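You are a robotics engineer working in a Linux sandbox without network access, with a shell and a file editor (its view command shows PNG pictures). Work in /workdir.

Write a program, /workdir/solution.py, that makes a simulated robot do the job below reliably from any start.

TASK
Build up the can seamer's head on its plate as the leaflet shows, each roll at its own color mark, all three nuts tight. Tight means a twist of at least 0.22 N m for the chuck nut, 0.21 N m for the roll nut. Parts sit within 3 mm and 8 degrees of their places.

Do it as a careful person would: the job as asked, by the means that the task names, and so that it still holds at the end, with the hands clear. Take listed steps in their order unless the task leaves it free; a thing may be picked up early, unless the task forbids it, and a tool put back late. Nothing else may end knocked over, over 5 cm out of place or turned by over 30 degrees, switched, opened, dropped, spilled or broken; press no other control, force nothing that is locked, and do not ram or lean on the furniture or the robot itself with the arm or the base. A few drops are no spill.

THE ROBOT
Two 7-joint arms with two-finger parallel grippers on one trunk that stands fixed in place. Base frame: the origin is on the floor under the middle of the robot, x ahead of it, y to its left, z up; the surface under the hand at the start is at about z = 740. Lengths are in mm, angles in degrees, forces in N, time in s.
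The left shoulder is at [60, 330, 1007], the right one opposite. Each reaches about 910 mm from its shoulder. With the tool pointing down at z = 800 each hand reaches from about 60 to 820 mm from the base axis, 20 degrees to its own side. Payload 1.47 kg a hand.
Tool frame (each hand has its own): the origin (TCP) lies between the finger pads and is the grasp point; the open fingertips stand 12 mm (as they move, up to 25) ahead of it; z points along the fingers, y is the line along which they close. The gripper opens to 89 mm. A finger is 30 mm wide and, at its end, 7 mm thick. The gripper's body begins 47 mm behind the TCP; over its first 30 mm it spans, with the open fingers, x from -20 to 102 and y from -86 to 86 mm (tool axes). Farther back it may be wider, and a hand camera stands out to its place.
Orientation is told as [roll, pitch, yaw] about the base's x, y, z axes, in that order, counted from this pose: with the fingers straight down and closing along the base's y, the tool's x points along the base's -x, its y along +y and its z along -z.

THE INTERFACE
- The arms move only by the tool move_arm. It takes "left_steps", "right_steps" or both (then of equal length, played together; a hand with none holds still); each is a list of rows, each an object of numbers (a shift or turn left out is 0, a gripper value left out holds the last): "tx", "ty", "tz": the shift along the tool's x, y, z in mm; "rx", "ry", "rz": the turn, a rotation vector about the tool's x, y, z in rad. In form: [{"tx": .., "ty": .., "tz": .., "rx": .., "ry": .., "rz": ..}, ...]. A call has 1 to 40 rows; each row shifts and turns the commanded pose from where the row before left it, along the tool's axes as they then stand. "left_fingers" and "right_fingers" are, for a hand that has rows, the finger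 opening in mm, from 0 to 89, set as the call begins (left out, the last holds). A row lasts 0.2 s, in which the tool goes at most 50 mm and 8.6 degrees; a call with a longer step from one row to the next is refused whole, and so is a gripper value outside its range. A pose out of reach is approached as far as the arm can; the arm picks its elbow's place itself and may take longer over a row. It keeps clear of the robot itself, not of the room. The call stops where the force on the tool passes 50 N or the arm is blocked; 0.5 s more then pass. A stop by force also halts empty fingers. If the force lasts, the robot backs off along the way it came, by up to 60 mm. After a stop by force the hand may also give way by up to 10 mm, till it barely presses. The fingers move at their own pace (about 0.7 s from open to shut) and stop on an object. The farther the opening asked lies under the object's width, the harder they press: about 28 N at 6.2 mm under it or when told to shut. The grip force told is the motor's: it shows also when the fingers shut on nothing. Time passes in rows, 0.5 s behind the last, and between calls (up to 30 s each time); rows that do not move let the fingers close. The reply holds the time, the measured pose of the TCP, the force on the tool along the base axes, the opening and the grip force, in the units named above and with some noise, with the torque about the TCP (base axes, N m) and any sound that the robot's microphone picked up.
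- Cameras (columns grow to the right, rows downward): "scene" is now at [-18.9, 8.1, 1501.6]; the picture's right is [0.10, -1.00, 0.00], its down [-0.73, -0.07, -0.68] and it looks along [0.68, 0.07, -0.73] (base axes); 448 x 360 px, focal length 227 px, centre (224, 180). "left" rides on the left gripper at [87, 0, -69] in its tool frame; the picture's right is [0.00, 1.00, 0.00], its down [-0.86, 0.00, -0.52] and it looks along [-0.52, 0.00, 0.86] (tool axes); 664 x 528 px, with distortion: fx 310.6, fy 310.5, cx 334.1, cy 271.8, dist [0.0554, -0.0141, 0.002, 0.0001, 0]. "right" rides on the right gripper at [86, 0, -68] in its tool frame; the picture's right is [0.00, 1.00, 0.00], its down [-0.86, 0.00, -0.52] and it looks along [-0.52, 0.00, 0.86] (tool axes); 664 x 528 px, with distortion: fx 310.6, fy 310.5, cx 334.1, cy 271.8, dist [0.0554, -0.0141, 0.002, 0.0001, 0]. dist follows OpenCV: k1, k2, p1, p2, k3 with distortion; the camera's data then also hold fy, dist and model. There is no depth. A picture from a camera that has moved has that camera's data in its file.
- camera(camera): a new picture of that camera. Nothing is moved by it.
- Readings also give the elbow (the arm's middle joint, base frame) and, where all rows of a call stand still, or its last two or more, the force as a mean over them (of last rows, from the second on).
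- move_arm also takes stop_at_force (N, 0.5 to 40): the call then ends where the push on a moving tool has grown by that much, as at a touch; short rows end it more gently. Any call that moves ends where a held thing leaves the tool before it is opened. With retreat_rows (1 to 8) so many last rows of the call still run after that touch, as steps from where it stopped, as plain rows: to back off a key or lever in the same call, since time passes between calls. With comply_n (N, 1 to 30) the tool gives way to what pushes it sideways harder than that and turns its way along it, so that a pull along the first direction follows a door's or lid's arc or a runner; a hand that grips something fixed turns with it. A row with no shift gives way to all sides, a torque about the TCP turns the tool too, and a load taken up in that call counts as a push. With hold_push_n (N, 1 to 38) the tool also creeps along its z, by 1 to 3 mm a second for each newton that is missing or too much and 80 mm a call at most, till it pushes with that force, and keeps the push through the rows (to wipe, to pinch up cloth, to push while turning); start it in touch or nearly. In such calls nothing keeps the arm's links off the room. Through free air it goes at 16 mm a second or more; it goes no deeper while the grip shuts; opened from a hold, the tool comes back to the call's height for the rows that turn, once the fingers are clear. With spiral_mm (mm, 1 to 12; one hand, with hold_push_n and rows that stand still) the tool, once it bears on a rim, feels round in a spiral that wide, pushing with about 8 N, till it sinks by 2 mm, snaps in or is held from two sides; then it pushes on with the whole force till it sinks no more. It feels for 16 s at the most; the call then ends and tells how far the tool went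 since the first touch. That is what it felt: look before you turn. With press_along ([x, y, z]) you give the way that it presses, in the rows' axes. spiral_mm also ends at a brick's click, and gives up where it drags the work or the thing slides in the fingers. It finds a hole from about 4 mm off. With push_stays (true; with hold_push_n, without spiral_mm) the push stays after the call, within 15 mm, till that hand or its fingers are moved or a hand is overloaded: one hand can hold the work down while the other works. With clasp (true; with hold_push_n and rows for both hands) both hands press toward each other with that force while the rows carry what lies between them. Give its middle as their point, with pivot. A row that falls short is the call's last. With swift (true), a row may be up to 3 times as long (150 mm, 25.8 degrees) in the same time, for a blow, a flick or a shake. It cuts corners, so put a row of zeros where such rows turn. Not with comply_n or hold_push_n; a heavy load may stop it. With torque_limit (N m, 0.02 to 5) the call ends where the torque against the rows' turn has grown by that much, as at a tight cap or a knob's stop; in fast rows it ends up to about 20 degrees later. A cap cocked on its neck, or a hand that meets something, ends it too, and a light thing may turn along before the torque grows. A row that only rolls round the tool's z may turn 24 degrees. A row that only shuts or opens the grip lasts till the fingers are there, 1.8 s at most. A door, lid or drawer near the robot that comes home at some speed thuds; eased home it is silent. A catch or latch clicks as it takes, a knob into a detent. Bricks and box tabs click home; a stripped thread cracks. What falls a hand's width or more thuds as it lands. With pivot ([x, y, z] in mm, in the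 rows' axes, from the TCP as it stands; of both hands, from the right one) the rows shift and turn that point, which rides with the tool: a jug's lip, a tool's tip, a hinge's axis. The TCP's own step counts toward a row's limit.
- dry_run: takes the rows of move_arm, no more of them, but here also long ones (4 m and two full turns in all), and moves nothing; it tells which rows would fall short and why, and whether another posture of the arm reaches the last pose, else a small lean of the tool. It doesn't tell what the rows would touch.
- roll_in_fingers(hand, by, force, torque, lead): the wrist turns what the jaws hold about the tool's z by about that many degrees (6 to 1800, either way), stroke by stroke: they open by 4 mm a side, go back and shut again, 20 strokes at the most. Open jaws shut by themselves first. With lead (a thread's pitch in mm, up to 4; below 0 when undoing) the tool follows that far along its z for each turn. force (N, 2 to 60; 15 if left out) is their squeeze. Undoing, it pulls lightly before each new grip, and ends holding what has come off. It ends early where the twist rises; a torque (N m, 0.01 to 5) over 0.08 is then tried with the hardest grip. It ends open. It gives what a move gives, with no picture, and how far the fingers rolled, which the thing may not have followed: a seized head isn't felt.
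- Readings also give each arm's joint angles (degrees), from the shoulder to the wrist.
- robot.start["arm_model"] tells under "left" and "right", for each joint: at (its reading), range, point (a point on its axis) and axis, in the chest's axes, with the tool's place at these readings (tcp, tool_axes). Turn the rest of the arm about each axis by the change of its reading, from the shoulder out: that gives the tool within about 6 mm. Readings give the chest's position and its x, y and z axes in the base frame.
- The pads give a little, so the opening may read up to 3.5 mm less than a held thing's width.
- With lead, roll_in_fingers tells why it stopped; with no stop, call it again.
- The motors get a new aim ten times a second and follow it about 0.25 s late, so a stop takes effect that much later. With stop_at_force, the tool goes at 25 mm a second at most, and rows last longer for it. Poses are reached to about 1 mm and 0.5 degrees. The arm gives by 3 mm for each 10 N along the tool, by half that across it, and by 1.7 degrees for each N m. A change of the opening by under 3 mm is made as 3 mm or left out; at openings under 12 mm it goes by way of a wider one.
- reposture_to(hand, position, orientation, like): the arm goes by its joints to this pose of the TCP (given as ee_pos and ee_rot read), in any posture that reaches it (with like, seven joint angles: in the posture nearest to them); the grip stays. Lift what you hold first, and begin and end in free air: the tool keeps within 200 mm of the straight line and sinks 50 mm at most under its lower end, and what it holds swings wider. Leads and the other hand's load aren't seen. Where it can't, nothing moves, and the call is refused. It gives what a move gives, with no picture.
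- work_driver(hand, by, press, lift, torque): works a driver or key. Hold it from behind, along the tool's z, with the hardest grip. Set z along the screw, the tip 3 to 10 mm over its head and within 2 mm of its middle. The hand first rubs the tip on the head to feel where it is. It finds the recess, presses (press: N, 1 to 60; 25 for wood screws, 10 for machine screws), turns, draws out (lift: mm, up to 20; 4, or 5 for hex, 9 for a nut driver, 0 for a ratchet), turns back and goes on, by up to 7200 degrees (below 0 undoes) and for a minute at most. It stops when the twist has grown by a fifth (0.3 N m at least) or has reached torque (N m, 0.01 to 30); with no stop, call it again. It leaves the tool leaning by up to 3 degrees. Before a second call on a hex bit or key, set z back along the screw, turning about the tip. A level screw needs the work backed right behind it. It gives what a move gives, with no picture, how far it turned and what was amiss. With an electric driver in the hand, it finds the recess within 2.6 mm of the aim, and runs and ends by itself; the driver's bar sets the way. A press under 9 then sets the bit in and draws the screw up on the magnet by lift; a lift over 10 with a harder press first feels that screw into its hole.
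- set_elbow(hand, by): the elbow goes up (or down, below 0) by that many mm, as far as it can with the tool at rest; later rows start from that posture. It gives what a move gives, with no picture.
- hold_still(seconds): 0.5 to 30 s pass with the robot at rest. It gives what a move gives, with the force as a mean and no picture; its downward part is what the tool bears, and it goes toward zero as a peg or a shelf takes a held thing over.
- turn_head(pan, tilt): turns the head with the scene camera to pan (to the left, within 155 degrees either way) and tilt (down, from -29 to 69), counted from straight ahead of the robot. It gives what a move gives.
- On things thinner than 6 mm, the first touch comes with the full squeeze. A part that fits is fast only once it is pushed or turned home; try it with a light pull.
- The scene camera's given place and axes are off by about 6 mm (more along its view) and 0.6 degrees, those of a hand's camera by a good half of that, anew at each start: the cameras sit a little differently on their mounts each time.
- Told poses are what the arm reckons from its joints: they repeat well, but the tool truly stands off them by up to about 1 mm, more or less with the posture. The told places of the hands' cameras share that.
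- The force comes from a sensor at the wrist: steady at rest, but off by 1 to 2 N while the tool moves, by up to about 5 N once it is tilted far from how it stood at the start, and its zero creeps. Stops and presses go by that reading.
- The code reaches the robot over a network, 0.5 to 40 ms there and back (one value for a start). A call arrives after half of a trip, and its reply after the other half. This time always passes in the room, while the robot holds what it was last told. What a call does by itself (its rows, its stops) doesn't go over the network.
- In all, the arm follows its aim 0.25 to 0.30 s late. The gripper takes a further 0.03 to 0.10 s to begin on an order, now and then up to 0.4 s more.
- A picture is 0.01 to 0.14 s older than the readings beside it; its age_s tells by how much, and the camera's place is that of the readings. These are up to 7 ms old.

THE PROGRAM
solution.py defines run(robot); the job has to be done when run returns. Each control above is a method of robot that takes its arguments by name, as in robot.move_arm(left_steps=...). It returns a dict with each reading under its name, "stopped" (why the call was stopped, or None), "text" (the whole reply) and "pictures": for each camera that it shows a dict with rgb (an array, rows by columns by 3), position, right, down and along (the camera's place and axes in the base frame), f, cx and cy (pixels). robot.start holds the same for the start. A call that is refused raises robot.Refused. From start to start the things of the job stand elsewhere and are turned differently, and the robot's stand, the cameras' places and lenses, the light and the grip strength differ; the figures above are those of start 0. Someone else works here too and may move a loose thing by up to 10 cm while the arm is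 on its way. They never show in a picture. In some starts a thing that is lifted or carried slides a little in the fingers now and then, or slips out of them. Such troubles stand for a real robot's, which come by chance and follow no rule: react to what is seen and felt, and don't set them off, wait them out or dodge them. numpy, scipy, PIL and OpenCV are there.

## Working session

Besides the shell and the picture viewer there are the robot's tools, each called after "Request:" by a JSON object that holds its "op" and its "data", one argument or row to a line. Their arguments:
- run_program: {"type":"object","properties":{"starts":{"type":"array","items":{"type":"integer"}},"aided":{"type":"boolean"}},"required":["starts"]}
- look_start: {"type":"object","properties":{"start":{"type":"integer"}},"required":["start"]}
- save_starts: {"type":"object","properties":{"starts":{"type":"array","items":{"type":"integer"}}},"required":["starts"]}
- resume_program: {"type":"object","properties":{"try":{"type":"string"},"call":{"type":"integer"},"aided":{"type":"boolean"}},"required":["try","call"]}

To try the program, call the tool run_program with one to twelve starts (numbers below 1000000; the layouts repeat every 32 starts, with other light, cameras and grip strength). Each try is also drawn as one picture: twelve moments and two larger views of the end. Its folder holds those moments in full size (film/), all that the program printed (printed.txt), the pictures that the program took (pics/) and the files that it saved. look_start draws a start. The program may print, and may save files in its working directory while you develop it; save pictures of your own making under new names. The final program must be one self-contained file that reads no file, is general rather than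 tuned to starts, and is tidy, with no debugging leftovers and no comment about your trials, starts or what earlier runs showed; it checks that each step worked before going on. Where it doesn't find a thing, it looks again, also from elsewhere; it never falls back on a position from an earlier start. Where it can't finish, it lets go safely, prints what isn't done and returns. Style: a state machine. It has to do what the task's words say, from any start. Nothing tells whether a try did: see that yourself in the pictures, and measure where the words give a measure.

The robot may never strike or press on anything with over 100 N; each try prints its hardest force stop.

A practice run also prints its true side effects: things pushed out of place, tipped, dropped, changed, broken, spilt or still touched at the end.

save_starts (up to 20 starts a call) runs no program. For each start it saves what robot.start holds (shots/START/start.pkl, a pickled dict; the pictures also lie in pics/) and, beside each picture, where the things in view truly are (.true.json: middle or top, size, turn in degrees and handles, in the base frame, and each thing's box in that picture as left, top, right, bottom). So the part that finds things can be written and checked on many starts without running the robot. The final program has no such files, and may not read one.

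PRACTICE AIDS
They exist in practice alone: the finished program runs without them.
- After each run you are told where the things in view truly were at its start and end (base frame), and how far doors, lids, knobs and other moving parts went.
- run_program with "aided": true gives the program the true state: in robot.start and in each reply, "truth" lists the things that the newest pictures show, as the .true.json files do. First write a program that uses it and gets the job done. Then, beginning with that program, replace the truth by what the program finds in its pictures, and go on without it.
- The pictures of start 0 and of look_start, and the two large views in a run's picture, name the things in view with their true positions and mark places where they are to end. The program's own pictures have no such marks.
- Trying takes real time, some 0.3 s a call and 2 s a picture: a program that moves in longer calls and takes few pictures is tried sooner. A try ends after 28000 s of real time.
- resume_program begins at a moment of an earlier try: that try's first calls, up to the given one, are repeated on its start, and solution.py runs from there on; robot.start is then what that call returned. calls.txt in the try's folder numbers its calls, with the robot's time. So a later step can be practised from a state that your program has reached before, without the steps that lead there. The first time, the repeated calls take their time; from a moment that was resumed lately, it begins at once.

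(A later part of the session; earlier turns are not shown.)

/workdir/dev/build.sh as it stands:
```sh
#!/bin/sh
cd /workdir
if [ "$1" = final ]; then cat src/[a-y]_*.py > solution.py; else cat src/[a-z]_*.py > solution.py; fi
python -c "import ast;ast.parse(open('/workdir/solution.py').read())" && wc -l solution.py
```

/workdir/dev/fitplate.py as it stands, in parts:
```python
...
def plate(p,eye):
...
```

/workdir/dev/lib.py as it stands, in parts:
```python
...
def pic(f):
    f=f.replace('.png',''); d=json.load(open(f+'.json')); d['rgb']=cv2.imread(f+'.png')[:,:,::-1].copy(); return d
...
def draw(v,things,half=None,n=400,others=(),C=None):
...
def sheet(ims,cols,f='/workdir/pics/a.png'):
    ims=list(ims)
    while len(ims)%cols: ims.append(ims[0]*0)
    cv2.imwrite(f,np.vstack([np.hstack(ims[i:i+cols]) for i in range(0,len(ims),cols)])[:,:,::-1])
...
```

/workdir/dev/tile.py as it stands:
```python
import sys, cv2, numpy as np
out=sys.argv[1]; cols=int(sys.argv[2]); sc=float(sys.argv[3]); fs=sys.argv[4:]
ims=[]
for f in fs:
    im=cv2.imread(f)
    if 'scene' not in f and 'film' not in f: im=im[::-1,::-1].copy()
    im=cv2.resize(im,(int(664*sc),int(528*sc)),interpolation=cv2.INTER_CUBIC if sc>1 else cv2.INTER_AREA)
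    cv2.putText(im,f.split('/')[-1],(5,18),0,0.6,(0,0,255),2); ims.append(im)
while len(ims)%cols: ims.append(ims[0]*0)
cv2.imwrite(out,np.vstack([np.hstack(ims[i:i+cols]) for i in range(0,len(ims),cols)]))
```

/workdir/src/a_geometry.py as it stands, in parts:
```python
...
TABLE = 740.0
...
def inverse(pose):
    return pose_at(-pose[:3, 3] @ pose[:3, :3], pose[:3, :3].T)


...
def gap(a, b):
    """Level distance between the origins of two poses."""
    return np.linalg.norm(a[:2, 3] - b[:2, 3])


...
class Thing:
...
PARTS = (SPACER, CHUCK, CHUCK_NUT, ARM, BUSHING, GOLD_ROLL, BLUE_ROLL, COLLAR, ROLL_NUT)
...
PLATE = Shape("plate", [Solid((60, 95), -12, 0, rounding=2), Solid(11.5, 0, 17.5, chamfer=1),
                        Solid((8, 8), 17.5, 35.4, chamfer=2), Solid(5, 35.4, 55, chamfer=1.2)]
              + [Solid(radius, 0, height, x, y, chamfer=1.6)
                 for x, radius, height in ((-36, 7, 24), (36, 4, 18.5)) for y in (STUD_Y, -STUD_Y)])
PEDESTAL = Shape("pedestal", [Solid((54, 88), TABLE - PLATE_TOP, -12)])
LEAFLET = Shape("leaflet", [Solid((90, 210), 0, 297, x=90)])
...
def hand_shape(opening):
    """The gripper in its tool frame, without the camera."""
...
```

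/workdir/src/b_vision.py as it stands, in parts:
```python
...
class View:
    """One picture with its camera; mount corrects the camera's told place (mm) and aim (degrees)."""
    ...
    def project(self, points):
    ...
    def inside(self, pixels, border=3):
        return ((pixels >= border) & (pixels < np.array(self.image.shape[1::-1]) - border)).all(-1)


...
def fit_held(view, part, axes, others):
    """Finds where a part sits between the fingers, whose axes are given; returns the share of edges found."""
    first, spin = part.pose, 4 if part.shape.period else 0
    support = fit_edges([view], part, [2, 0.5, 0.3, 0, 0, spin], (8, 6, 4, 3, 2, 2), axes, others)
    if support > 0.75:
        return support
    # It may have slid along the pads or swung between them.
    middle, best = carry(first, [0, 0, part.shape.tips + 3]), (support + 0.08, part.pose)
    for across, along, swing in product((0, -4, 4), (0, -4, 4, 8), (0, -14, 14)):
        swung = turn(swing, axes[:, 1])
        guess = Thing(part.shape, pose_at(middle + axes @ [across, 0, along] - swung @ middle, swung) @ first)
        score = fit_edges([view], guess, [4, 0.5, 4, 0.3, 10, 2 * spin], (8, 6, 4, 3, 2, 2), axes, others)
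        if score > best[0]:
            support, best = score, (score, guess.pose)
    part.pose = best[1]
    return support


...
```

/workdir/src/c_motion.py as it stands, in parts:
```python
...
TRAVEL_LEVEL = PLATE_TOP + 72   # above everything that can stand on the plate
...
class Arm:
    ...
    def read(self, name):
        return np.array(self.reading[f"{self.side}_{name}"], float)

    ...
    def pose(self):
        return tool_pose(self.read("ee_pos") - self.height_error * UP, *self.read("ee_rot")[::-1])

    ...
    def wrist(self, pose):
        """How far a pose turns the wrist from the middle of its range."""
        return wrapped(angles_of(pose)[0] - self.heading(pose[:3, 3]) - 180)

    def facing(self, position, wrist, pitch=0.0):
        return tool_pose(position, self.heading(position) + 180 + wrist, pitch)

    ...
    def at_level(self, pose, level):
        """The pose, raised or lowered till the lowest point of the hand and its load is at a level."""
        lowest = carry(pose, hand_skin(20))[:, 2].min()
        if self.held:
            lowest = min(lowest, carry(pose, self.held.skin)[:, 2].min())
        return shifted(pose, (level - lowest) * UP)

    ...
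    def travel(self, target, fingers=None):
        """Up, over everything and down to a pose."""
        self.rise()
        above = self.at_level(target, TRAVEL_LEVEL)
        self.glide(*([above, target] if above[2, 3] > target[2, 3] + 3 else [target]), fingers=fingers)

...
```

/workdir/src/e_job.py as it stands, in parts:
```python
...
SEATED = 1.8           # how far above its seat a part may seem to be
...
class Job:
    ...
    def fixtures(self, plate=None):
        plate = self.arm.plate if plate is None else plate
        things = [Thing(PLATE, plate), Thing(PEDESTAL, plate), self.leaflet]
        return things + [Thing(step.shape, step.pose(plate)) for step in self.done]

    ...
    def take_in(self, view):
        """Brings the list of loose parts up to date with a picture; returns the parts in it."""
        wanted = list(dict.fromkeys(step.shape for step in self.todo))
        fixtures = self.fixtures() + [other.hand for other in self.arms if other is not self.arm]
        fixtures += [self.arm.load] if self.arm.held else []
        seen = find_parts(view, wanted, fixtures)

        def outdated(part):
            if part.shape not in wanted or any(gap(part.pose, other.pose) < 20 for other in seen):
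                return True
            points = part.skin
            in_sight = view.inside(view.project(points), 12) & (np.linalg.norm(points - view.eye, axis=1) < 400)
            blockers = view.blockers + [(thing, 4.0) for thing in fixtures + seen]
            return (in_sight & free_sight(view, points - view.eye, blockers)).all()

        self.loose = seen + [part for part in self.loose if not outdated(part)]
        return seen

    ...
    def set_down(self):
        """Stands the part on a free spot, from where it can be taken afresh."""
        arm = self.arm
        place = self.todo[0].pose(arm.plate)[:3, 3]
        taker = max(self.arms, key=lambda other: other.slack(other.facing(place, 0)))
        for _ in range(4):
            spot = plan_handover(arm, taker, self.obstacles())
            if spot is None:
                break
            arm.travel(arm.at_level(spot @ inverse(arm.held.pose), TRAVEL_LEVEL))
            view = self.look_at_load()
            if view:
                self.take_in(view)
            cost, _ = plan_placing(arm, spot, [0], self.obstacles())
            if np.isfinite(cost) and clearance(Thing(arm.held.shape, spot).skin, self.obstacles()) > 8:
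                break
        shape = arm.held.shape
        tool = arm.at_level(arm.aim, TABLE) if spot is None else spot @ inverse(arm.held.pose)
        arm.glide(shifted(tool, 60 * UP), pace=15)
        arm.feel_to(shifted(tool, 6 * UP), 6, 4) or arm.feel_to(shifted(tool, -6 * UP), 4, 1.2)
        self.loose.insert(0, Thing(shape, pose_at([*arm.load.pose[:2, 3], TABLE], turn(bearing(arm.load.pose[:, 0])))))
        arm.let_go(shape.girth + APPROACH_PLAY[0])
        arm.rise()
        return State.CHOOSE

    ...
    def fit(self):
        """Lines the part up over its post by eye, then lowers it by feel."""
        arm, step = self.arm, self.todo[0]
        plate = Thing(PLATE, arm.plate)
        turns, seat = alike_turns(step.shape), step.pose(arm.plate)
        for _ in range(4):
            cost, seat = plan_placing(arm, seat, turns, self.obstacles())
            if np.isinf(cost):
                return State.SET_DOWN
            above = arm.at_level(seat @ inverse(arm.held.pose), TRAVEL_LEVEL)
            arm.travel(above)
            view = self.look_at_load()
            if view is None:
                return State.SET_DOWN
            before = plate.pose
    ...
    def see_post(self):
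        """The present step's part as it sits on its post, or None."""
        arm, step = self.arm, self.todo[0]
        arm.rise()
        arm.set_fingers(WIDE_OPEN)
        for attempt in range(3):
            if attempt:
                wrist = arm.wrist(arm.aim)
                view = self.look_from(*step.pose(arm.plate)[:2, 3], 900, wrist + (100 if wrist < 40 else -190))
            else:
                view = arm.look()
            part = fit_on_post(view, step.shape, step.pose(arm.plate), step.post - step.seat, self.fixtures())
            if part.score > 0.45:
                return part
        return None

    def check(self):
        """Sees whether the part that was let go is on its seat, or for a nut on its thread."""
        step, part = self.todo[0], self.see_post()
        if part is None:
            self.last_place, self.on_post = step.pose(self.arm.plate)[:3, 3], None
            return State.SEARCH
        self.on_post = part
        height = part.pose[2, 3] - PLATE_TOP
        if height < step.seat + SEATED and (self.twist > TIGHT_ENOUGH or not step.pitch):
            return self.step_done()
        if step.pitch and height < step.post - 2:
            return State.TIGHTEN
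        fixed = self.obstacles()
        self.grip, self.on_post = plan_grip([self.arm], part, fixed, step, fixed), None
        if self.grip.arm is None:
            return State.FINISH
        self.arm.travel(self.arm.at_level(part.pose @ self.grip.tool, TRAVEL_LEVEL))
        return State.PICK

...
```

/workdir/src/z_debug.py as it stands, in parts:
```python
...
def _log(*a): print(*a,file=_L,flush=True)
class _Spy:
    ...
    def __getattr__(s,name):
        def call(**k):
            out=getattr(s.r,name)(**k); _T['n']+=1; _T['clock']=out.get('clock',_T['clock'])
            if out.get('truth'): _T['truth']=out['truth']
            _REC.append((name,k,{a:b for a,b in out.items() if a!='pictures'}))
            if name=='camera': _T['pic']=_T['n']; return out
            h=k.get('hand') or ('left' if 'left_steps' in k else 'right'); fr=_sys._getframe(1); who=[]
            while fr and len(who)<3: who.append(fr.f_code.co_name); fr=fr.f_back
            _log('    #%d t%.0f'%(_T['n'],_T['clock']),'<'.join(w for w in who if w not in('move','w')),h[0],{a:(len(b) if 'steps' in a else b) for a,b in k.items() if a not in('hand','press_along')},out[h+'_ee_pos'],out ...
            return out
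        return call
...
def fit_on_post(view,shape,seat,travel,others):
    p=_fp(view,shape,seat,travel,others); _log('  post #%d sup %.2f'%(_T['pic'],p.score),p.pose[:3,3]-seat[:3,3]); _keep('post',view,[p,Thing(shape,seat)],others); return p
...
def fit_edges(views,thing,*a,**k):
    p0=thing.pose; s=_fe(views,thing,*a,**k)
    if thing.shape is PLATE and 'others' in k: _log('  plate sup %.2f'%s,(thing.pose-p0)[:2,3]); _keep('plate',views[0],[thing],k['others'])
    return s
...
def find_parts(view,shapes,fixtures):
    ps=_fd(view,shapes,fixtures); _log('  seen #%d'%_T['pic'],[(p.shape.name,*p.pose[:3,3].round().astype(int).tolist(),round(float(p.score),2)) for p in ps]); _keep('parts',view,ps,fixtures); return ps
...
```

View /workdir/runs/010_start1/film.png

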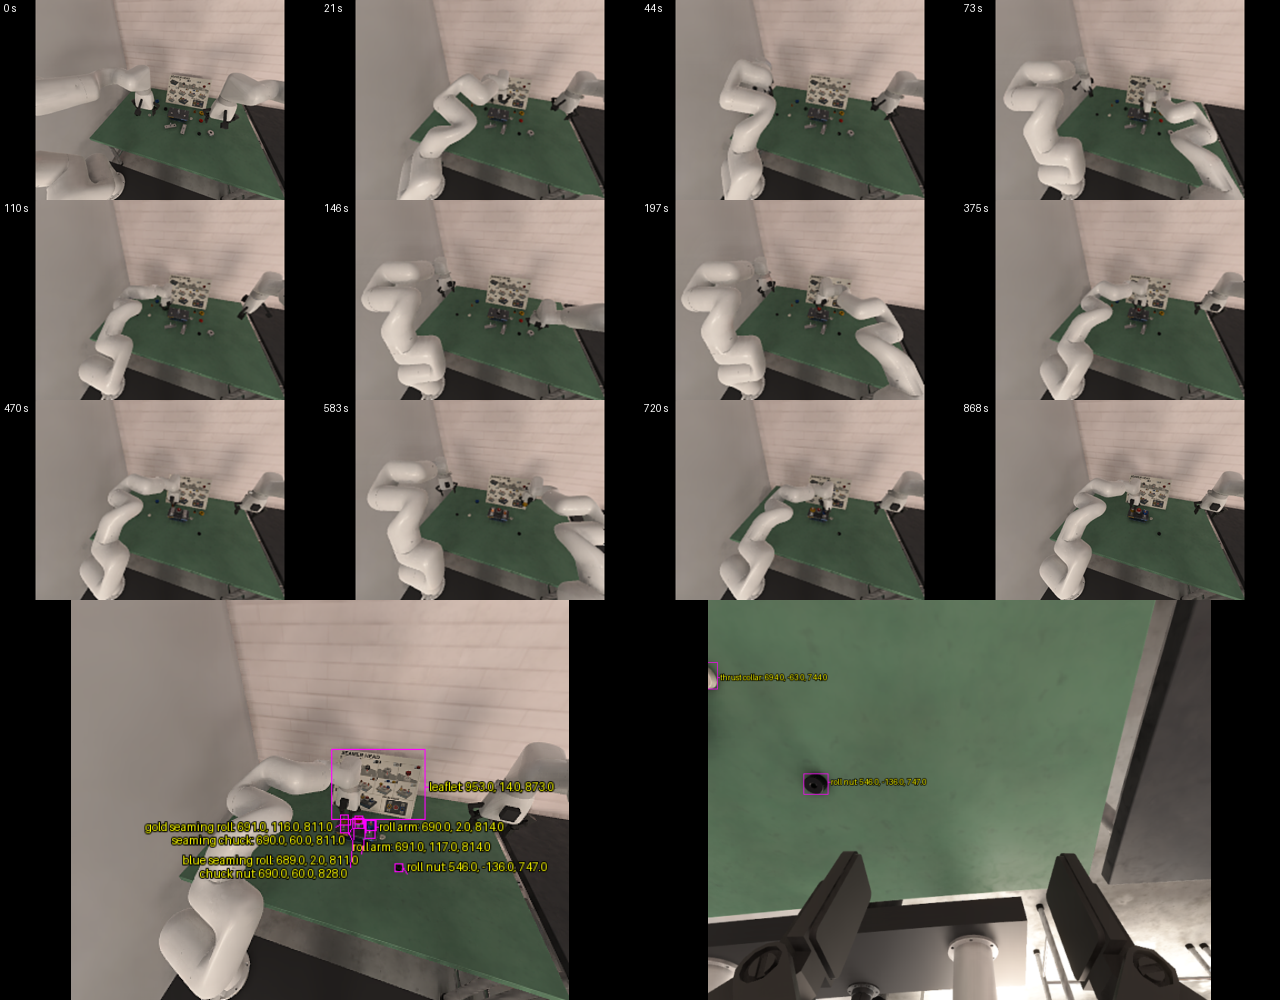

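```bash
cd /workdir/dev; cat >> lib.py <<'E'
SH={s.name:s for s in (*PARTS,PLATE,PEDESTAL,LEAFLET)}
def load(run):
    D='/workdir/runs/'+run+'/'; R,F=pickle.load(open(D+'rec.pkl','rb'))
    fs=[f for f in sorted(glob.glob(D+'pics/*.png'),key=lambda f:int(f.split('/')[-1].split('_')[0])) if '/000_' not in f]
    ns=[i+1 for i,r in enumerate(R) if r[0]=='camera']; files=dict(zip(ns,fs)); out=[]
    for kind,n,told,mount,bl,things,others in F:
        out.append(types.SimpleNamespace(kind=kind,n=n,f=files[n],told=told,mount=mount,run=run,reply=R[n-1][2],side=R[n-1][1]['camera'],
            blockers=[(Thing(hand_shape(round(w)),p),m) for _,p,m,w in bl],things=[Thing(SH[s],p) for s,p in things],
            others=[Thing(SH[s] if s in SH else hand_shape(89),p) for s,p in others]))
    return R,out
def view(e): return View(pic(e.f),e.told,e.mount,e.blockers)
E
python3 - <<'E'
from lib import *
R,F=load('010_start1')
H=[e for e in F if e.kind=='held']
print([t for t in H[-1].reply['truth'] if 'collar' in t['name']][:1])
ims=[]
for e in H[:16]:
    ims.append(draw(view(e),[e.things[1]],n=330))
sheet(ims,4)
E
```

```text
[{'name': 'thrust collar', 'centre': [690.0, 117.0, 860.0], 'size': [27.0, 27.0, 8.0], 'yaw': 122.0, 'tilt': 0, 'foot_top_z': [856.0, 864.0]}]
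```

View /workdir/pics/a.png

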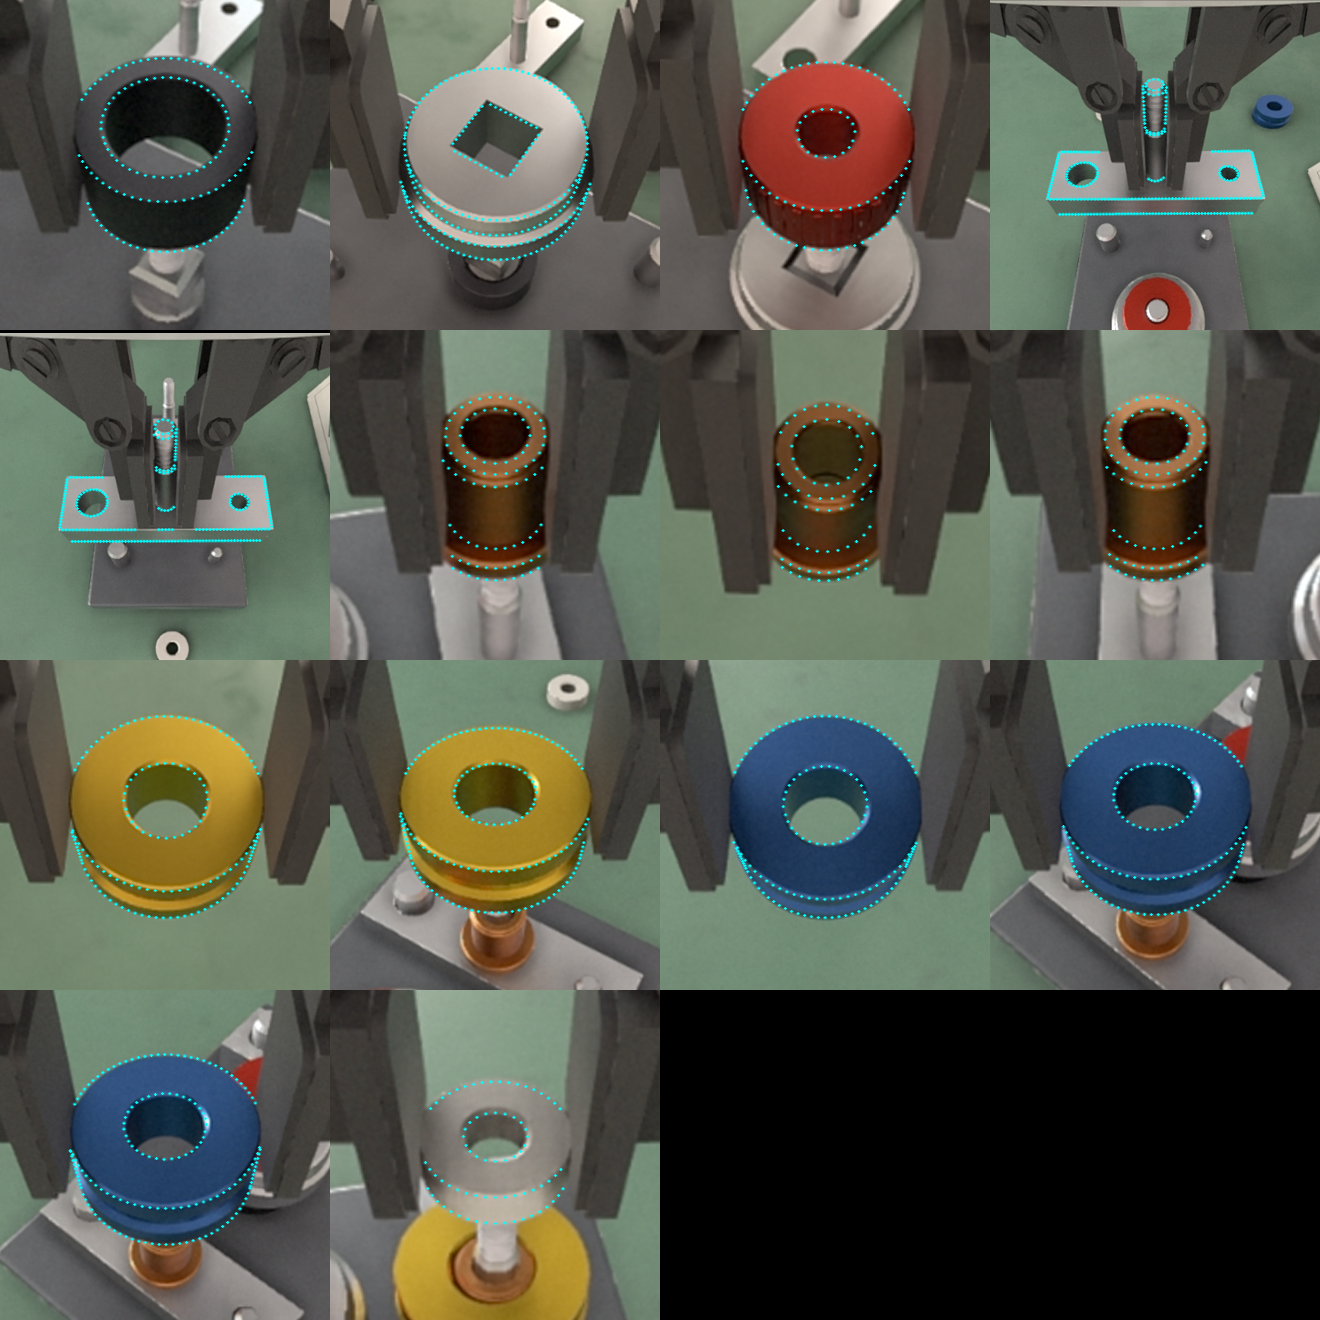

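```bash
cd /workdir; python3 dev/tile.py pics/a.png 2 1 runs/010_start2/pics/187_left.png runs/010_start2/pics/192_right.png
```

```text
(no output)
```

View /workdir/pics/a.png

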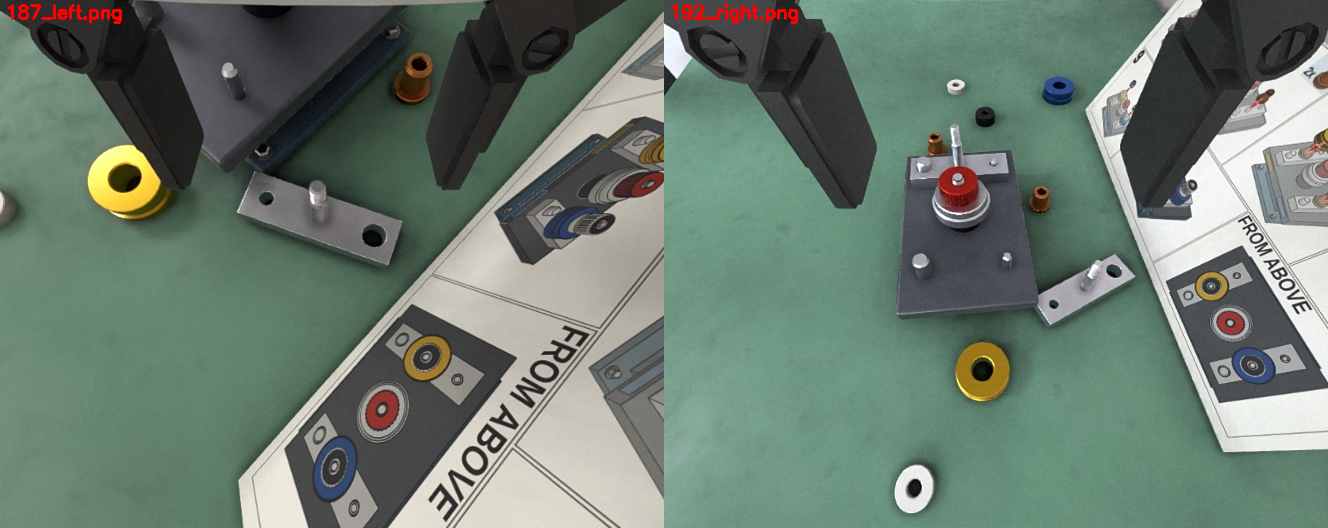

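```bash
cd /workdir; python3 - <<'E'
p='src/b_vision.py'; s=open(p).read()
s=s.replace("""    support = fit_edges([view], part, [2, 0.5, 0.3, 0, 0, spin], (8, 6, 4, 3, 2, 2), axes, others)
    if support > 0.75:
        return support
""","""    support = fit_edges([view], part, [2, 0.5, 0, 0, 0, spin], (8, 6, 4, 3, 2, 2), axes, others)
    if support > 0.4 and np.linalg.norm(part.pose[:3, 3] - first[:3, 3]) < 1.6:
        return support
""")
open(p,'w').write(s)
p='src/e_job.py'; s=open(p).read()
s=s.replace("""        seen = find_parts(view, wanted, fixtures)

""","""        seen = find_parts(view, wanted, fixtures)
        for part in self.loose:
            if all(gap(part.pose, other.pose) > 20 for other in seen) and np.linalg.norm(part.pose[:3, 3] - view.eye) < 260:
                twin = Thing(part.shape, part.pose)
                twin.score = fit_edges([view], twin, [2, 2, 0, 0, 0, 3 if part.shape.period else 0], (6, 4, 3, 2, 2), others=fixtures)
                if twin.score > 0.5 and view.inside(view.project(twin.skin)).all():
                    seen.append(twin)

""")
s=s.replace("""            part = fit_on_post(view, step.shape, step.pose(arm.plate), step.post - step.seat, self.fixtures())
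""","""            plate = Thing(PLATE, arm.plate)
            fit_edges([view], plate, [1, 1, 0, 0, 0, 0.2], (4, 3, 2, 2), others=self.fixtures()[2:] + [Thing(step.shape, step.pose(arm.plate))])
            part = fit_on_post(view, step.shape, step.pose(plate.pose), step.post - step.seat, self.fixtures())
""")
s=s.replace("if height < step.seat + SEATED and (","if height < step.seat + 3 and (")
s=s.replace("""        tool = arm.at_level(arm.aim, TABLE) if spot is None else spot @ inverse(arm.held.pose)
""","""        if spot is None:
            arm.travel(arm.at_level(arm.facing(np.array([450, arm.plate[1, 3], 900]), arm.wrist(arm.aim)), TRAVEL_LEVEL))
        tool = arm.at_level(arm.aim, TABLE) if spot is None else spot @ inverse(arm.held.pose)
""")
open(p,'w').write(s)
p='src/z_debug.py'; s=open(p).read()
s=s.replace("            if name=='camera': _T['pic']=_T['n']; return out\n","""            if name=='camera':
                _T['pic']=_T['n']; t=[(x['name'],x['centre'],x['tilt']) for x in out.get('truth') or [] if x.get('tilt',0)>3 and x['name']!='leaflet']
                if t: _log('  TILTED',t)
                return out
""")
open(p,'w').write(s)
E
dev/build.sh
```

```text
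1387 solution.py
```

Request:
{"op": "run_program", "data": {
  "starts": [0,3,4,5,6,7],
  "aided": true
}}

```text
start 0: the program ran to its end; ended at 1620 s after 207 calls; force stops 0; side effects: none; picture: runs/011_start0/film.png
truly, at the start (base frame, mm): chuck spacer middle [524.0, -104.0, 749.0], turned 45.0 degrees; seaming chuck middle [564.0, -362.0, 748.0], turned 4.0 degrees; roll arm middle [429.0, 36.0, 770.0], turned -98.0 degrees; bronze bushing middle [636.0, 250.0, 751.0], turned -24.0 degrees; gold seaming roll middle [630.0, -192.0, 748.0], turned -147.0 degrees; thrust collar middle [441.0, 159.0, 744.0], turned 124.0 degrees; roll arm middle [750.0, -83.0, 770.0], turned -55.0 degrees; bronze bushing middle [545.0, -272.0, 751.0], turned -47.0 degrees; blue seaming roll middle [721.0, 134.0, 748.0], turned 19.0 degrees; thrust collar middle [675.0, -362.0, 744.0], turned -97.0 degrees; chuck nut middle [459.0, -159.0, 748.0], turned -26.0 degrees; roll nut middle [639.0, 373.0, 747.0], turned -62.0 degrees; roll nut middle [699.0, -190.0, 747.0], turned -44.0 degrees
truly, at the end (base frame, mm): chuck spacer middle [640.0, 9.0, 793.0], turned 55.0 degrees; seaming chuck middle [640.0, 10.0, 811.0], turned -1.0 degrees; roll arm middle [429.0, 36.0, 770.0], turned -98.0 degrees; bronze bushing middle [636.0, 250.0, 751.0], turned -24.0 degrees; gold seaming roll middle [630.0, -192.0, 748.0], turned -147.0 degrees; thrust collar middle [441.0, 159.0, 744.0], turned 124.0 degrees; roll arm middle [750.0, -83.0, 770.0], turned -55.0 degrees; bronze bushing middle [545.0, -272.0, 751.0], turned -47.0 degrees; blue seaming roll middle [721.0, 134.0, 748.0], turned 19.0 degrees; thrust collar middle [675.0, -362.0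, 744.0], turned -97.0 degrees; chuck nut middle [640.0, 10.0, 828.0], turned 103.0 degrees; roll nut middle [639.0, 373.0, 747.0], turned -62.0 degrees; roll nut middle [699.0, -190.0, 747.0], turned -44.0 degrees
CHECK: the arm fell short
PICK: the chuck nut slipped out
Not done: the chuck nut, screwed on tight
Not done: the roll arm
Not done: the roll arm
Not done: the bushing
Not done: the bushing
Not done: the gold roll
Not done: the blue roll
Not done: the thrust collar
Not done: the thrust collar
Not done: the roll nut, screwed on tight
Not done: the roll nut, screwed on tight
calls 207 t 1619.8

start 3: the program ran to its end; ended at 1288 s after 441 calls; force stops 0; side effects: none; picture: runs/011_start3/film.png
truly, at the start (base frame, mm): chuck spacer middle [743.0, 48.0, 749.0], turned 142.0 degrees; seaming chuck middle [459.0, 17.0, 748.0], turned 94.0 degrees; roll arm middle [575.0, 231.0, 770.0], turned -107.0 degrees; bronze bushing middle [519.0, 60.0, 751.0], turned 95.0 degrees; gold seaming roll middle [732.0, -132.0, 748.0], turned -113.0 degrees; thrust collar middle [573.0, 320.0, 744.0], turned -41.0 degrees; roll arm middle [586.0, -306.0, 770.0], turned 88.0 degrees; bronze bushing middle [497.0, -69.0, 751.0], turned 40.0 degrees; blue seaming roll middle [689.0, 230.0, 748.0], turned 100.0 degrees; thrust collar middle [347.0, -158.0, 744.0], turned -81.0 degrees; chuck nut middle [495.0, -147.0, 748.0], turned 47.0 degrees; roll nut middle [545.0, 455.0, 747.0], turned -63.0 degrees; roll nut middle [578.0, -219.0, 747.0], turned -175.0 degrees
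truly, at the end (base frame, mm): seaming chuck middle [640.0, 60.0, 811.0], turned 92.0 degrees; roll arm middle [640.0, 118.0, 814.0], turned -91.0 degrees; gold seaming roll middle [640.0, 118.0, 811.0], turned -83.0 degrees; thrust collar middle [640.0, 118.0, 825.0], turned -62.0 degrees; roll arm middle [641.0, 2.0, 814.0], turned -90.0 degrees; blue seaming roll middle [641.0, 2.0, 811.0], turned 50.0 degrees; thrust collar middle [641.0, 3.0, 825.0], turned -70.0 degrees; chuck nut middle [640.0, 60.0, 828.0], turned 40.0 degrees; roll nut middle [640.0, 118.0, 836.0], turned -110.0 degrees; roll nut middle [578.0, -219.0, 747.0], turned -175.0 degrees
Not done: the roll nut, screwed on tight
Not done: the roll nut, screwed on tight
calls 441 t 1287.7

start 4: the program ran to its end; ended at 2211 s after 556 calls; force stops 0; side effects: none; picture: runs/011_start4/film.png
truly, at the start (base frame, mm): chuck spacer middle [517.0, 341.0, 749.0], turned -91.0 degrees; seaming chuck middle [557.0, -55.0, 748.0], turned 152.0 degrees; roll arm middle [613.0, 270.0, 770.0], turned -164.0 degrees; bronze bushing middle [482.0, 253.0, 751.0], turned 4.0 degrees; gold seaming roll middle [640.0, -86.0, 748.0], turned -59.0 degrees; thrust collar middle [825.0, 420.0, 744.0], turned 44.0 degrees; roll arm middle [682.0, -231.0, 770.0], turned 118.0 degrees; bronze bushing middle [659.0, -158.0, 751.0], turned -43.0 degrees; blue seaming roll middle [706.0, 323.0, 748.0], turned 54.0 degrees; thrust collar middle [396.0, 14.0, 744.0], turned -168.0 degrees; chuck nut middle [452.0, -109.0, 748.0], turned 95.0 degrees; roll nut middle [505.0, 453.0, 747.0], turned 59.0 degrees; roll nut middle [558.0, -198.0, 747.0], turned 158.0 degrees
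truly, at the end (base frame, mm): chuck spacer middle [640.0, 110.0, 793.0], turned -112.0 degrees; seaming chuck middle [640.0, 110.0, 811.0], turned -180.0 degrees; roll arm middle [640.0, 168.0, 814.0], turned -91.0 degrees; gold seaming roll middle [640.0, 168.0, 811.0], turned -70.0 degrees; thrust collar middle [640.0, 52.0, 825.0], turned 26.0 degrees; roll arm middle [640.0, 52.0, 814.0], turned -90.0 degrees; blue seaming roll middle [641.0, 52.0, 811.0], turned -6.0 degrees; thrust collar middle [640.0, 168.0, 825.0], turned -140.0 degrees; chuck nut middle [640.0, 110.0, 828.0], turned 82.0 degrees; roll nut middle [640.0, 168.0, 836.0], turned 6.0 degrees; roll nut middle [558.0, -198.0, 747.0], turned 158.0 degrees
CHECK: the arm fell short
Not done: the roll nut, screwed on tight
Not done: the roll nut, screwed on tight
calls 556 t 2210.8

start 5: the program ran to its end; ended at 1347 s after 464 calls; force stops 0; side effects: none; picture: runs/011_start5/film.png
truly, at the start (base frame, mm): chuck spacer middle [532.0, 94.0, 749.0], turned -161.0 degrees; seaming chuck middle [387.0, -282.0, 748.0], turned -152.0 degrees; roll arm middle [726.0, 107.0, 770.0], turned 18.0 degrees; bronze bushing middle [457.0, 105.0, 751.0], turned -1.0 degrees; gold seaming roll middle [643.0, -280.0, 748.0], turned -117.0 degrees; thrust collar middle [685.0, -155.0, 744.0], turned 15.0 degrees; roll arm middle [505.0, -115.0, 770.0], turned -41.0 degrees; bronze bushing middle [511.0, 10.0, 751.0], turned -141.0 degrees; blue seaming roll middle [639.0, 132.0, 748.0], turned 101.0 degrees; thrust collar middle [563.0, -315.0, 744.0], turned 11.0 degrees; chuck nut middle [480.0, -221.0, 748.0], turned 175.0 degrees; roll nut middle [562.0, 167.0,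 747.0], turned 155.0 degrees; roll nut middle [595.0, -430.0, 747.0], turned 62.0 degrees
truly, at the end (base frame, mm): chuck spacer middle [640.0, -40.0, 793.0], turned 180.0 degrees; seaming chuck middle [640.0, -40.0, 811.0], turned -93.0 degrees; roll arm middle [640.0, -98.0, 814.0], turned -90.0 degrees; bronze bushing middle [640.0, 18.0, 809.0], turned 29.0 degrees; gold seaming roll middle [640.0, 18.0, 811.0], turned -58.0 degrees; thrust collar middle [640.0, -98.0, 825.0], turned 15.0 degrees; roll arm middle [640.0, 18.0, 814.0], turned -90.0 degrees; bronze bushing middle [641.0, -99.0, 809.0], turned -171.0 degrees; blue seaming roll middle [641.0, -99.0, 811.0], turned 71.0 degrees; thrust collar middle [640.0, 18.0, 825.0], turned 51.0 degrees; chuck nut middle [640.0, -40.0, 828.0], turned 162.0 degrees; roll nut middle [562.0, 167.0, 747.0], turned 155.0 degrees; roll nut middle [640.0, 18.0, 836.0], turned 86.0 degrees
Not done: the roll nut, screwed on tight
Not done: the roll nut, screwed on tight
calls 464 t 1346.9

start 6: the program ran to its end; ended at 126 s after 62 calls; force stops 0; side effects: none; picture: runs/011_start6/film.png
truly, at the start (base frame, mm): chuck spacer middle [514.0, 60.0, 749.0], turned -144.0 degrees; seaming chuck middle [523.0, -64.0, 748.0], turned 68.0 degrees; roll arm middle [743.0, 126.0, 770.0], turned 27.0 degrees; bronze bushing middle [795.0, -133.0, 751.0], turned 54.0 degrees; gold seaming roll middle [770.0, -251.0, 748.0], turned 96.0 degrees; roll arm middle [722.0, -518.0, 770.0], turned -30.0 degrees; bronze bushing middle [610.0, -462.0, 751.0], turned 68.0 degrees; blue seaming roll middle [843.0, 166.0, 748.0], turned 121.0 degrees; thrust collar middle [642.0, -281.0, 744.0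], turned 32.0 degrees; chuck nut middle [564.0, -328.0, 748.0], turned 102.0 degrees; roll nut middle [622.0, 117.0, 747.0], turned -104.0 degrees; roll nut middle [755.0, -393.0, 747.0], turned -68.0 degrees
truly, at the end (base frame, mm): chuck spacer middle [514.0, 60.0, 749.0], turned -144.0 degrees; seaming chuck middle [523.0, -64.0, 748.0], turned 68.0 degrees; roll arm middle [743.0, 126.0, 770.0], turned 27.0 degrees; bronze bushing middle [795.0, -133.0, 751.0], turned 54.0 degrees; gold seaming roll middle [770.0, -251.0, 748.0], turned 96.0 degrees; thrust collar middle [752.0, 252.0, 744.0], turned -167.0 degrees; roll arm middle [722.0, -518.0, 770.0], turned -30.0 degrees; bronze bushing middle [610.0, -462.0, 751.0], turned 68.0 degrees; blue seaming roll middle [843.0, 166.0, 748.0], turned 121.0 degrees; thrust collar middle [642.0, -281.0, 744.0], turned 32.0 degrees; chuck nut middle [564.0, -328.0, 748.0], turned 102.0 degrees; roll nut middle [755.0, -393.0, 747.0], turned -68.0 degrees
SURVEY: the arm fell short
SURVEY: the arm fell short
SURVEY: the arm fell short
SURVEY: the arm fell short
Not done: the chuck spacer
Not done: the seaming chuck
Not done: the chuck nut, screwed on tight
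Not done: the roll arm
Not done: the roll arm
Not done: the bushing
Not done: the bushing
Not done: the gold roll
Not done: the blue roll
Not done: the thrust collar
Not done: the thrust collar
Not done: the roll nut, screwed on tight
Not done: the roll nut, screwed on tight
calls 62 t 126.1

start 7: the program ran to its end; ended at 1409 s after 441 calls; force stops 0; side effects: none; picture: runs/011_start7/film.png
truly, at the start (base frame, mm): chuck spacer middle [386.0, 255.0, 749.0], turned 115.0 degrees; seaming chuck middle [435.0, -224.0, 748.0], turned 36.0 degrees; roll arm middle [513.0, 226.0, 770.0], turned -55.0 degrees; bronze bushing middle [748.0, 126.0, 751.0], turned 47.0 degrees; gold seaming roll middle [649.0, -177.0, 748.0], turned -137.0 degrees; thrust collar middle [673.0, 175.0, 744.0], turned 165.0 degrees; roll arm middle [446.0, 123.0, 770.0], turned -110.0 degrees; bronze bushing middle [545.0, -340.0, 751.0], turned -145.0 degrees; blue seaming roll middle [773.0, 194.0, 748.0], turned 81.0 degrees; thrust collar middle [465.0, -37.0, 744.0], turned -180.0 degrees; chuck nut middle [559.0, -277.0, 748.0], turned 44.0 degrees; roll nut middle [617.0, 294.0, 747.0], turned -53.0 degrees; roll nut middle [646.0, -310.0, 747.0], turned 51.0 degrees
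truly, at the end (base frame, mm): seaming chuck middle [640.0, 9.0, 811.0], turned 90.0 degrees; roll arm middle [640.0, 68.0, 814.0], turned -91.0 degrees; gold seaming roll middle [639.0, 68.0, 811.0], turned -88.0 degrees; thrust collar middle [641.0, -48.0, 825.0], turned 135.0 degrees; roll arm middle [640.0, -48.0, 814.0], turned -90.0 degrees; blue seaming roll middle [641.0, -47.0, 811.0], turned 41.0 degrees; thrust collar middle [640.0, 68.0, 825.0], turned -159.0 degrees; chuck nut middle [640.0, 10.0, 828.0], turned 48.0 degrees; roll nut middle [640.0, 68.0, 836.0], turned -91.0 degrees; roll nut middle [646.0, -310.0, 747.0], turned 51.0 degrees
PICK: the fingers missed the bushing
Not done: the roll nut, screwed on tight
Not done: the roll nut, screwed on tight
calls 441 t 1408.9
```

```bash
cd /workdir; for s in 0 3 4 5 7; do echo "== $s"; grep -E '^  held|TILTED|twist|!!|sound' runs/011_start$s/debug.txt | grep -v '^    #' | cut -c1-100 | awk '!s[$0]++' | sed 's/  */ /g' | tr '\n' ';' | cut -c1-1700; echo; done; grep -B2 -m1 '!!' runs/011_start6/debug.txt | cut -c1-420
```

```text
== 0
 held #49 sup 0.53 [-0.37 -0.08 -0. ] [0. 0. 0.]; held #64 sup 0.51 [-0.31 -0. 0. ] [-0. -0. -0.1]; !! Hindered the arm fell short; !! Dropped the chuck nut slipped out; TILTED [('chuck nut', [328.0, -220.0, 748.0], 180)]; TILTED [('chuck nut', [640.0, 11.0, 863.0], 180)]; held #92 sup 0.69 [-0.68 0.01 0. ] [0. 0. 0.]; TILTED [('chuck nut', [641.0, 10.0, 828.0], 180)]; TILTED [('chuck nut', [640.0, 9.0, 828.0], 180)]; TILTED [('chuck nut', [640.0, 10.0, 828.0], 180)]; TILTED [('chuck nut', [639.0, 10.0, 828.0], 180)];

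== 3
 held #51 sup 0.51 [-1.01 0.23 0. ] [0. 0. 0.]; held #67 sup 0.45 [-0.43 0. 0. ] [-0. -0. 1.41]; held #84 sup 0.71 [-0.34 0.1 0. ] [0. 0. 0.]; twist 0.310; held #123 sup 0.54 [0.15 0.29 0. ] [-0. -0. 0.01]; held #138 sup 0.56 [ 0.3 -0.05 0. ] [ 0. 0. -0.11]; held #153 sup 0.63 [-0.35 0.13 0. ] [0. 0. 0.]; held #167 sup 0.63 [-0.9 0.12 -0. ] [0. 0. 0.]; held #182 sup 0.68 [-0.15 0.03 -0. ] [0. 0. 0.]; held #197 sup 0.66 [ 0.19 0.15 -0. ] [0. 0. 0.]; held #211 sup 0.57 [-1.05 0.14 0. ] [0. 0. 0.]; held #226 sup 0.49 [-0.43 -0. -0. ] [0. 0. 0.]; held #241 sup 0.73 [-0.5 0.19 -0. ] [0. 0. 0.]; twist 0.040; twist 0.080; twist 0.010; twist -0.030; twist -0.060; twist -0.020; twist 0.100; twist 0.030; twist 0.020; twist -0.010; twist 0.000;

== 4
 held #49 sup 0.62 [ 0.27 -0.11 0. ] [0. 0. 0.]; held #63 sup 0.49 [-0.41 -0.07 -0. ] [ 0. 0. -0.33]; held #78 sup 0.74 [ 0.16 -0.07 -0. ] [0. 0. 0.]; twist 0.040; twist -0.160; twist 0.160; twist 0.020; twist 0.080; twist -0.190; twist 0.010; twist 0.030; twist -0.119; twist 0.090; twist 0.261; held #232 sup 0.81 [ 0.32 -0.18 4. ] [-0.02 -0.89 0.34]; held #247 sup 0.69 [0.67 0.05 0. ] [-0. 0. -0.06]; held #270 sup 0.68 [-0.28 -0.15 0. ] [0. 0. 0.]; held #285 sup 0.63 [-0. -0.08 0. ] [0. 0. 0.]; held #300 sup 0.66 [-0.46 -0.08 -0. ] [0. 0. 0.]; held #314 sup 0.68 [ 0.28 -0.03 0. ] [0. 0. 0.]; held #328 sup 0.56 [-0.22 0.04 -0. ] [0. 0. 0.]; held #354 sup 0.51 [-0.06 -0.04 -0. ] [0. 0. 0.]; held #368 sup 0.55 [-0.21 -0.06 0. ] [0. 0. 0.]; !! Hindered the arm fell short; twist 0.000; twist -0.020; twist -0.049; twist -0.080; twist -0.070; twist -0.100; twist -0.120; twist -0.090;

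== 5
 held #48 sup 0.60 [-0.31 0.09 0. ] [0. 0. 0.]; held #62 sup 0.45 [-0.31 0.05 -0. ] [ 0. 0. -2.48]; held #78 sup 0.58 [0.11 0.12 0. ] [0. 0. 0.]; twist -0.040; twist 0.040; twist 0.070; twist 0.250; held #146 sup 0.55 [ 0.13 -0.26 0. ] [-0. -0. 0.06]; held #160 sup 0.66 [-0.02 -0.3 -0. ] [-0. 0. -0.03]; held #174 sup 0.59 [-1.14 0.03 -0. ] [0. 0. 0.]; held #189 sup 0.63 [-0.56 0.09 0. ] [0. 0. 0.]; held #203 sup 0.70 [ 0.19 0.04 -0. ] [0. 0. 0.]; held #218 sup 0.59 [-0.35 -0.06 -0. ] [0. 0. 0.]; held #233 sup 0.57 [-0.78 0.07 -0. ] [0. 0. 0.]; held #249 sup 0.55 [-0.59 0.08 0. ] [0. 0. 0.]; held #263 sup 0.57 [-0.31 0.03 -0. ] [0. 0. 0.]; twist 0.080; twist 0.030; twist 0.090; twist 0.050; twist -0.000; twist 0.100; twist 0.060;

== 7
 held #49 sup 0.52 [-0.18 -0.15 -0. ] [0. 0. 0.]; held #64 sup 0.48 [-0.6 -0.23 0. ] [-0. -0. 0.2]; held #80 sup 0.71 [-0.79 -0.08 0. ] [0. 0. 0.]; twist 0.240; held #117 sup 0.53 [-0.25 0.12 0. ] [ 0. -0. -0.09]; held #132 sup 0.65 [-0.26 -0.13 0. ] [ 0. -0. 0.19]; !! Hindered the fingers missed the bushing; held #155 sup 0.66 [-0.79 -0.07 -0. ] [0. 0. 0.]; held #170 sup 0.69 [-0.03 0.08 -0. ] [0. 0. 0.]; held #185 sup 0.69 [-0.19 -0.24 0. ] [0. 0. 0.]; held #200 sup 0.66 [-0.05 0. 0. ] [0. 0. 0.]; held #214 sup 0.55 [-0.58 0.07 0. ] [0. 0. 0.]; held #228 sup 0.55 [-1.12 0.14 -0. ] [0. 0. 0.]; held #242 sup 0.73 [-0.43 0.14 0. ] [0. 0. 0.]; twist -0.190; twist -0.090; twist 0.010; twist 0.050; twist 0.030; twist 0.020; twist -0.080; twist 0.000; twist -0.070; twist -0.040; twist -0.060; twist 0.011;

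    #13 t26 glide<travel l {'left_steps': 16, 'left_fingers': 89.0} [615.6, -42.8, 944.9] [0.1, 0.2, -88.8] w 88.9 F [-0.1, -0.1, 0.1] T [0.01, 0.0, 0.0] J [49, 48, -30, 56, 22, 82, 116]  
    #15 t28 glide<travel l {'left_steps': 12, 'left_fingers': 0.0} [668.8, -35.4, 898.8] [0.1, 0.0, -104.3] w 0.0 F [0.1, 0.2, 0.2] T [-0.03, 0.03, 0.0] J [35, 69, -23, 22, 22, 91, 103]  {'left hand out of reach, approached as far as the arm can': 'row 4 (row 4: the arm is stretched; short by 17.0 mm and 4.0 degrees)'}
  !! Hindered the arm fell short
```

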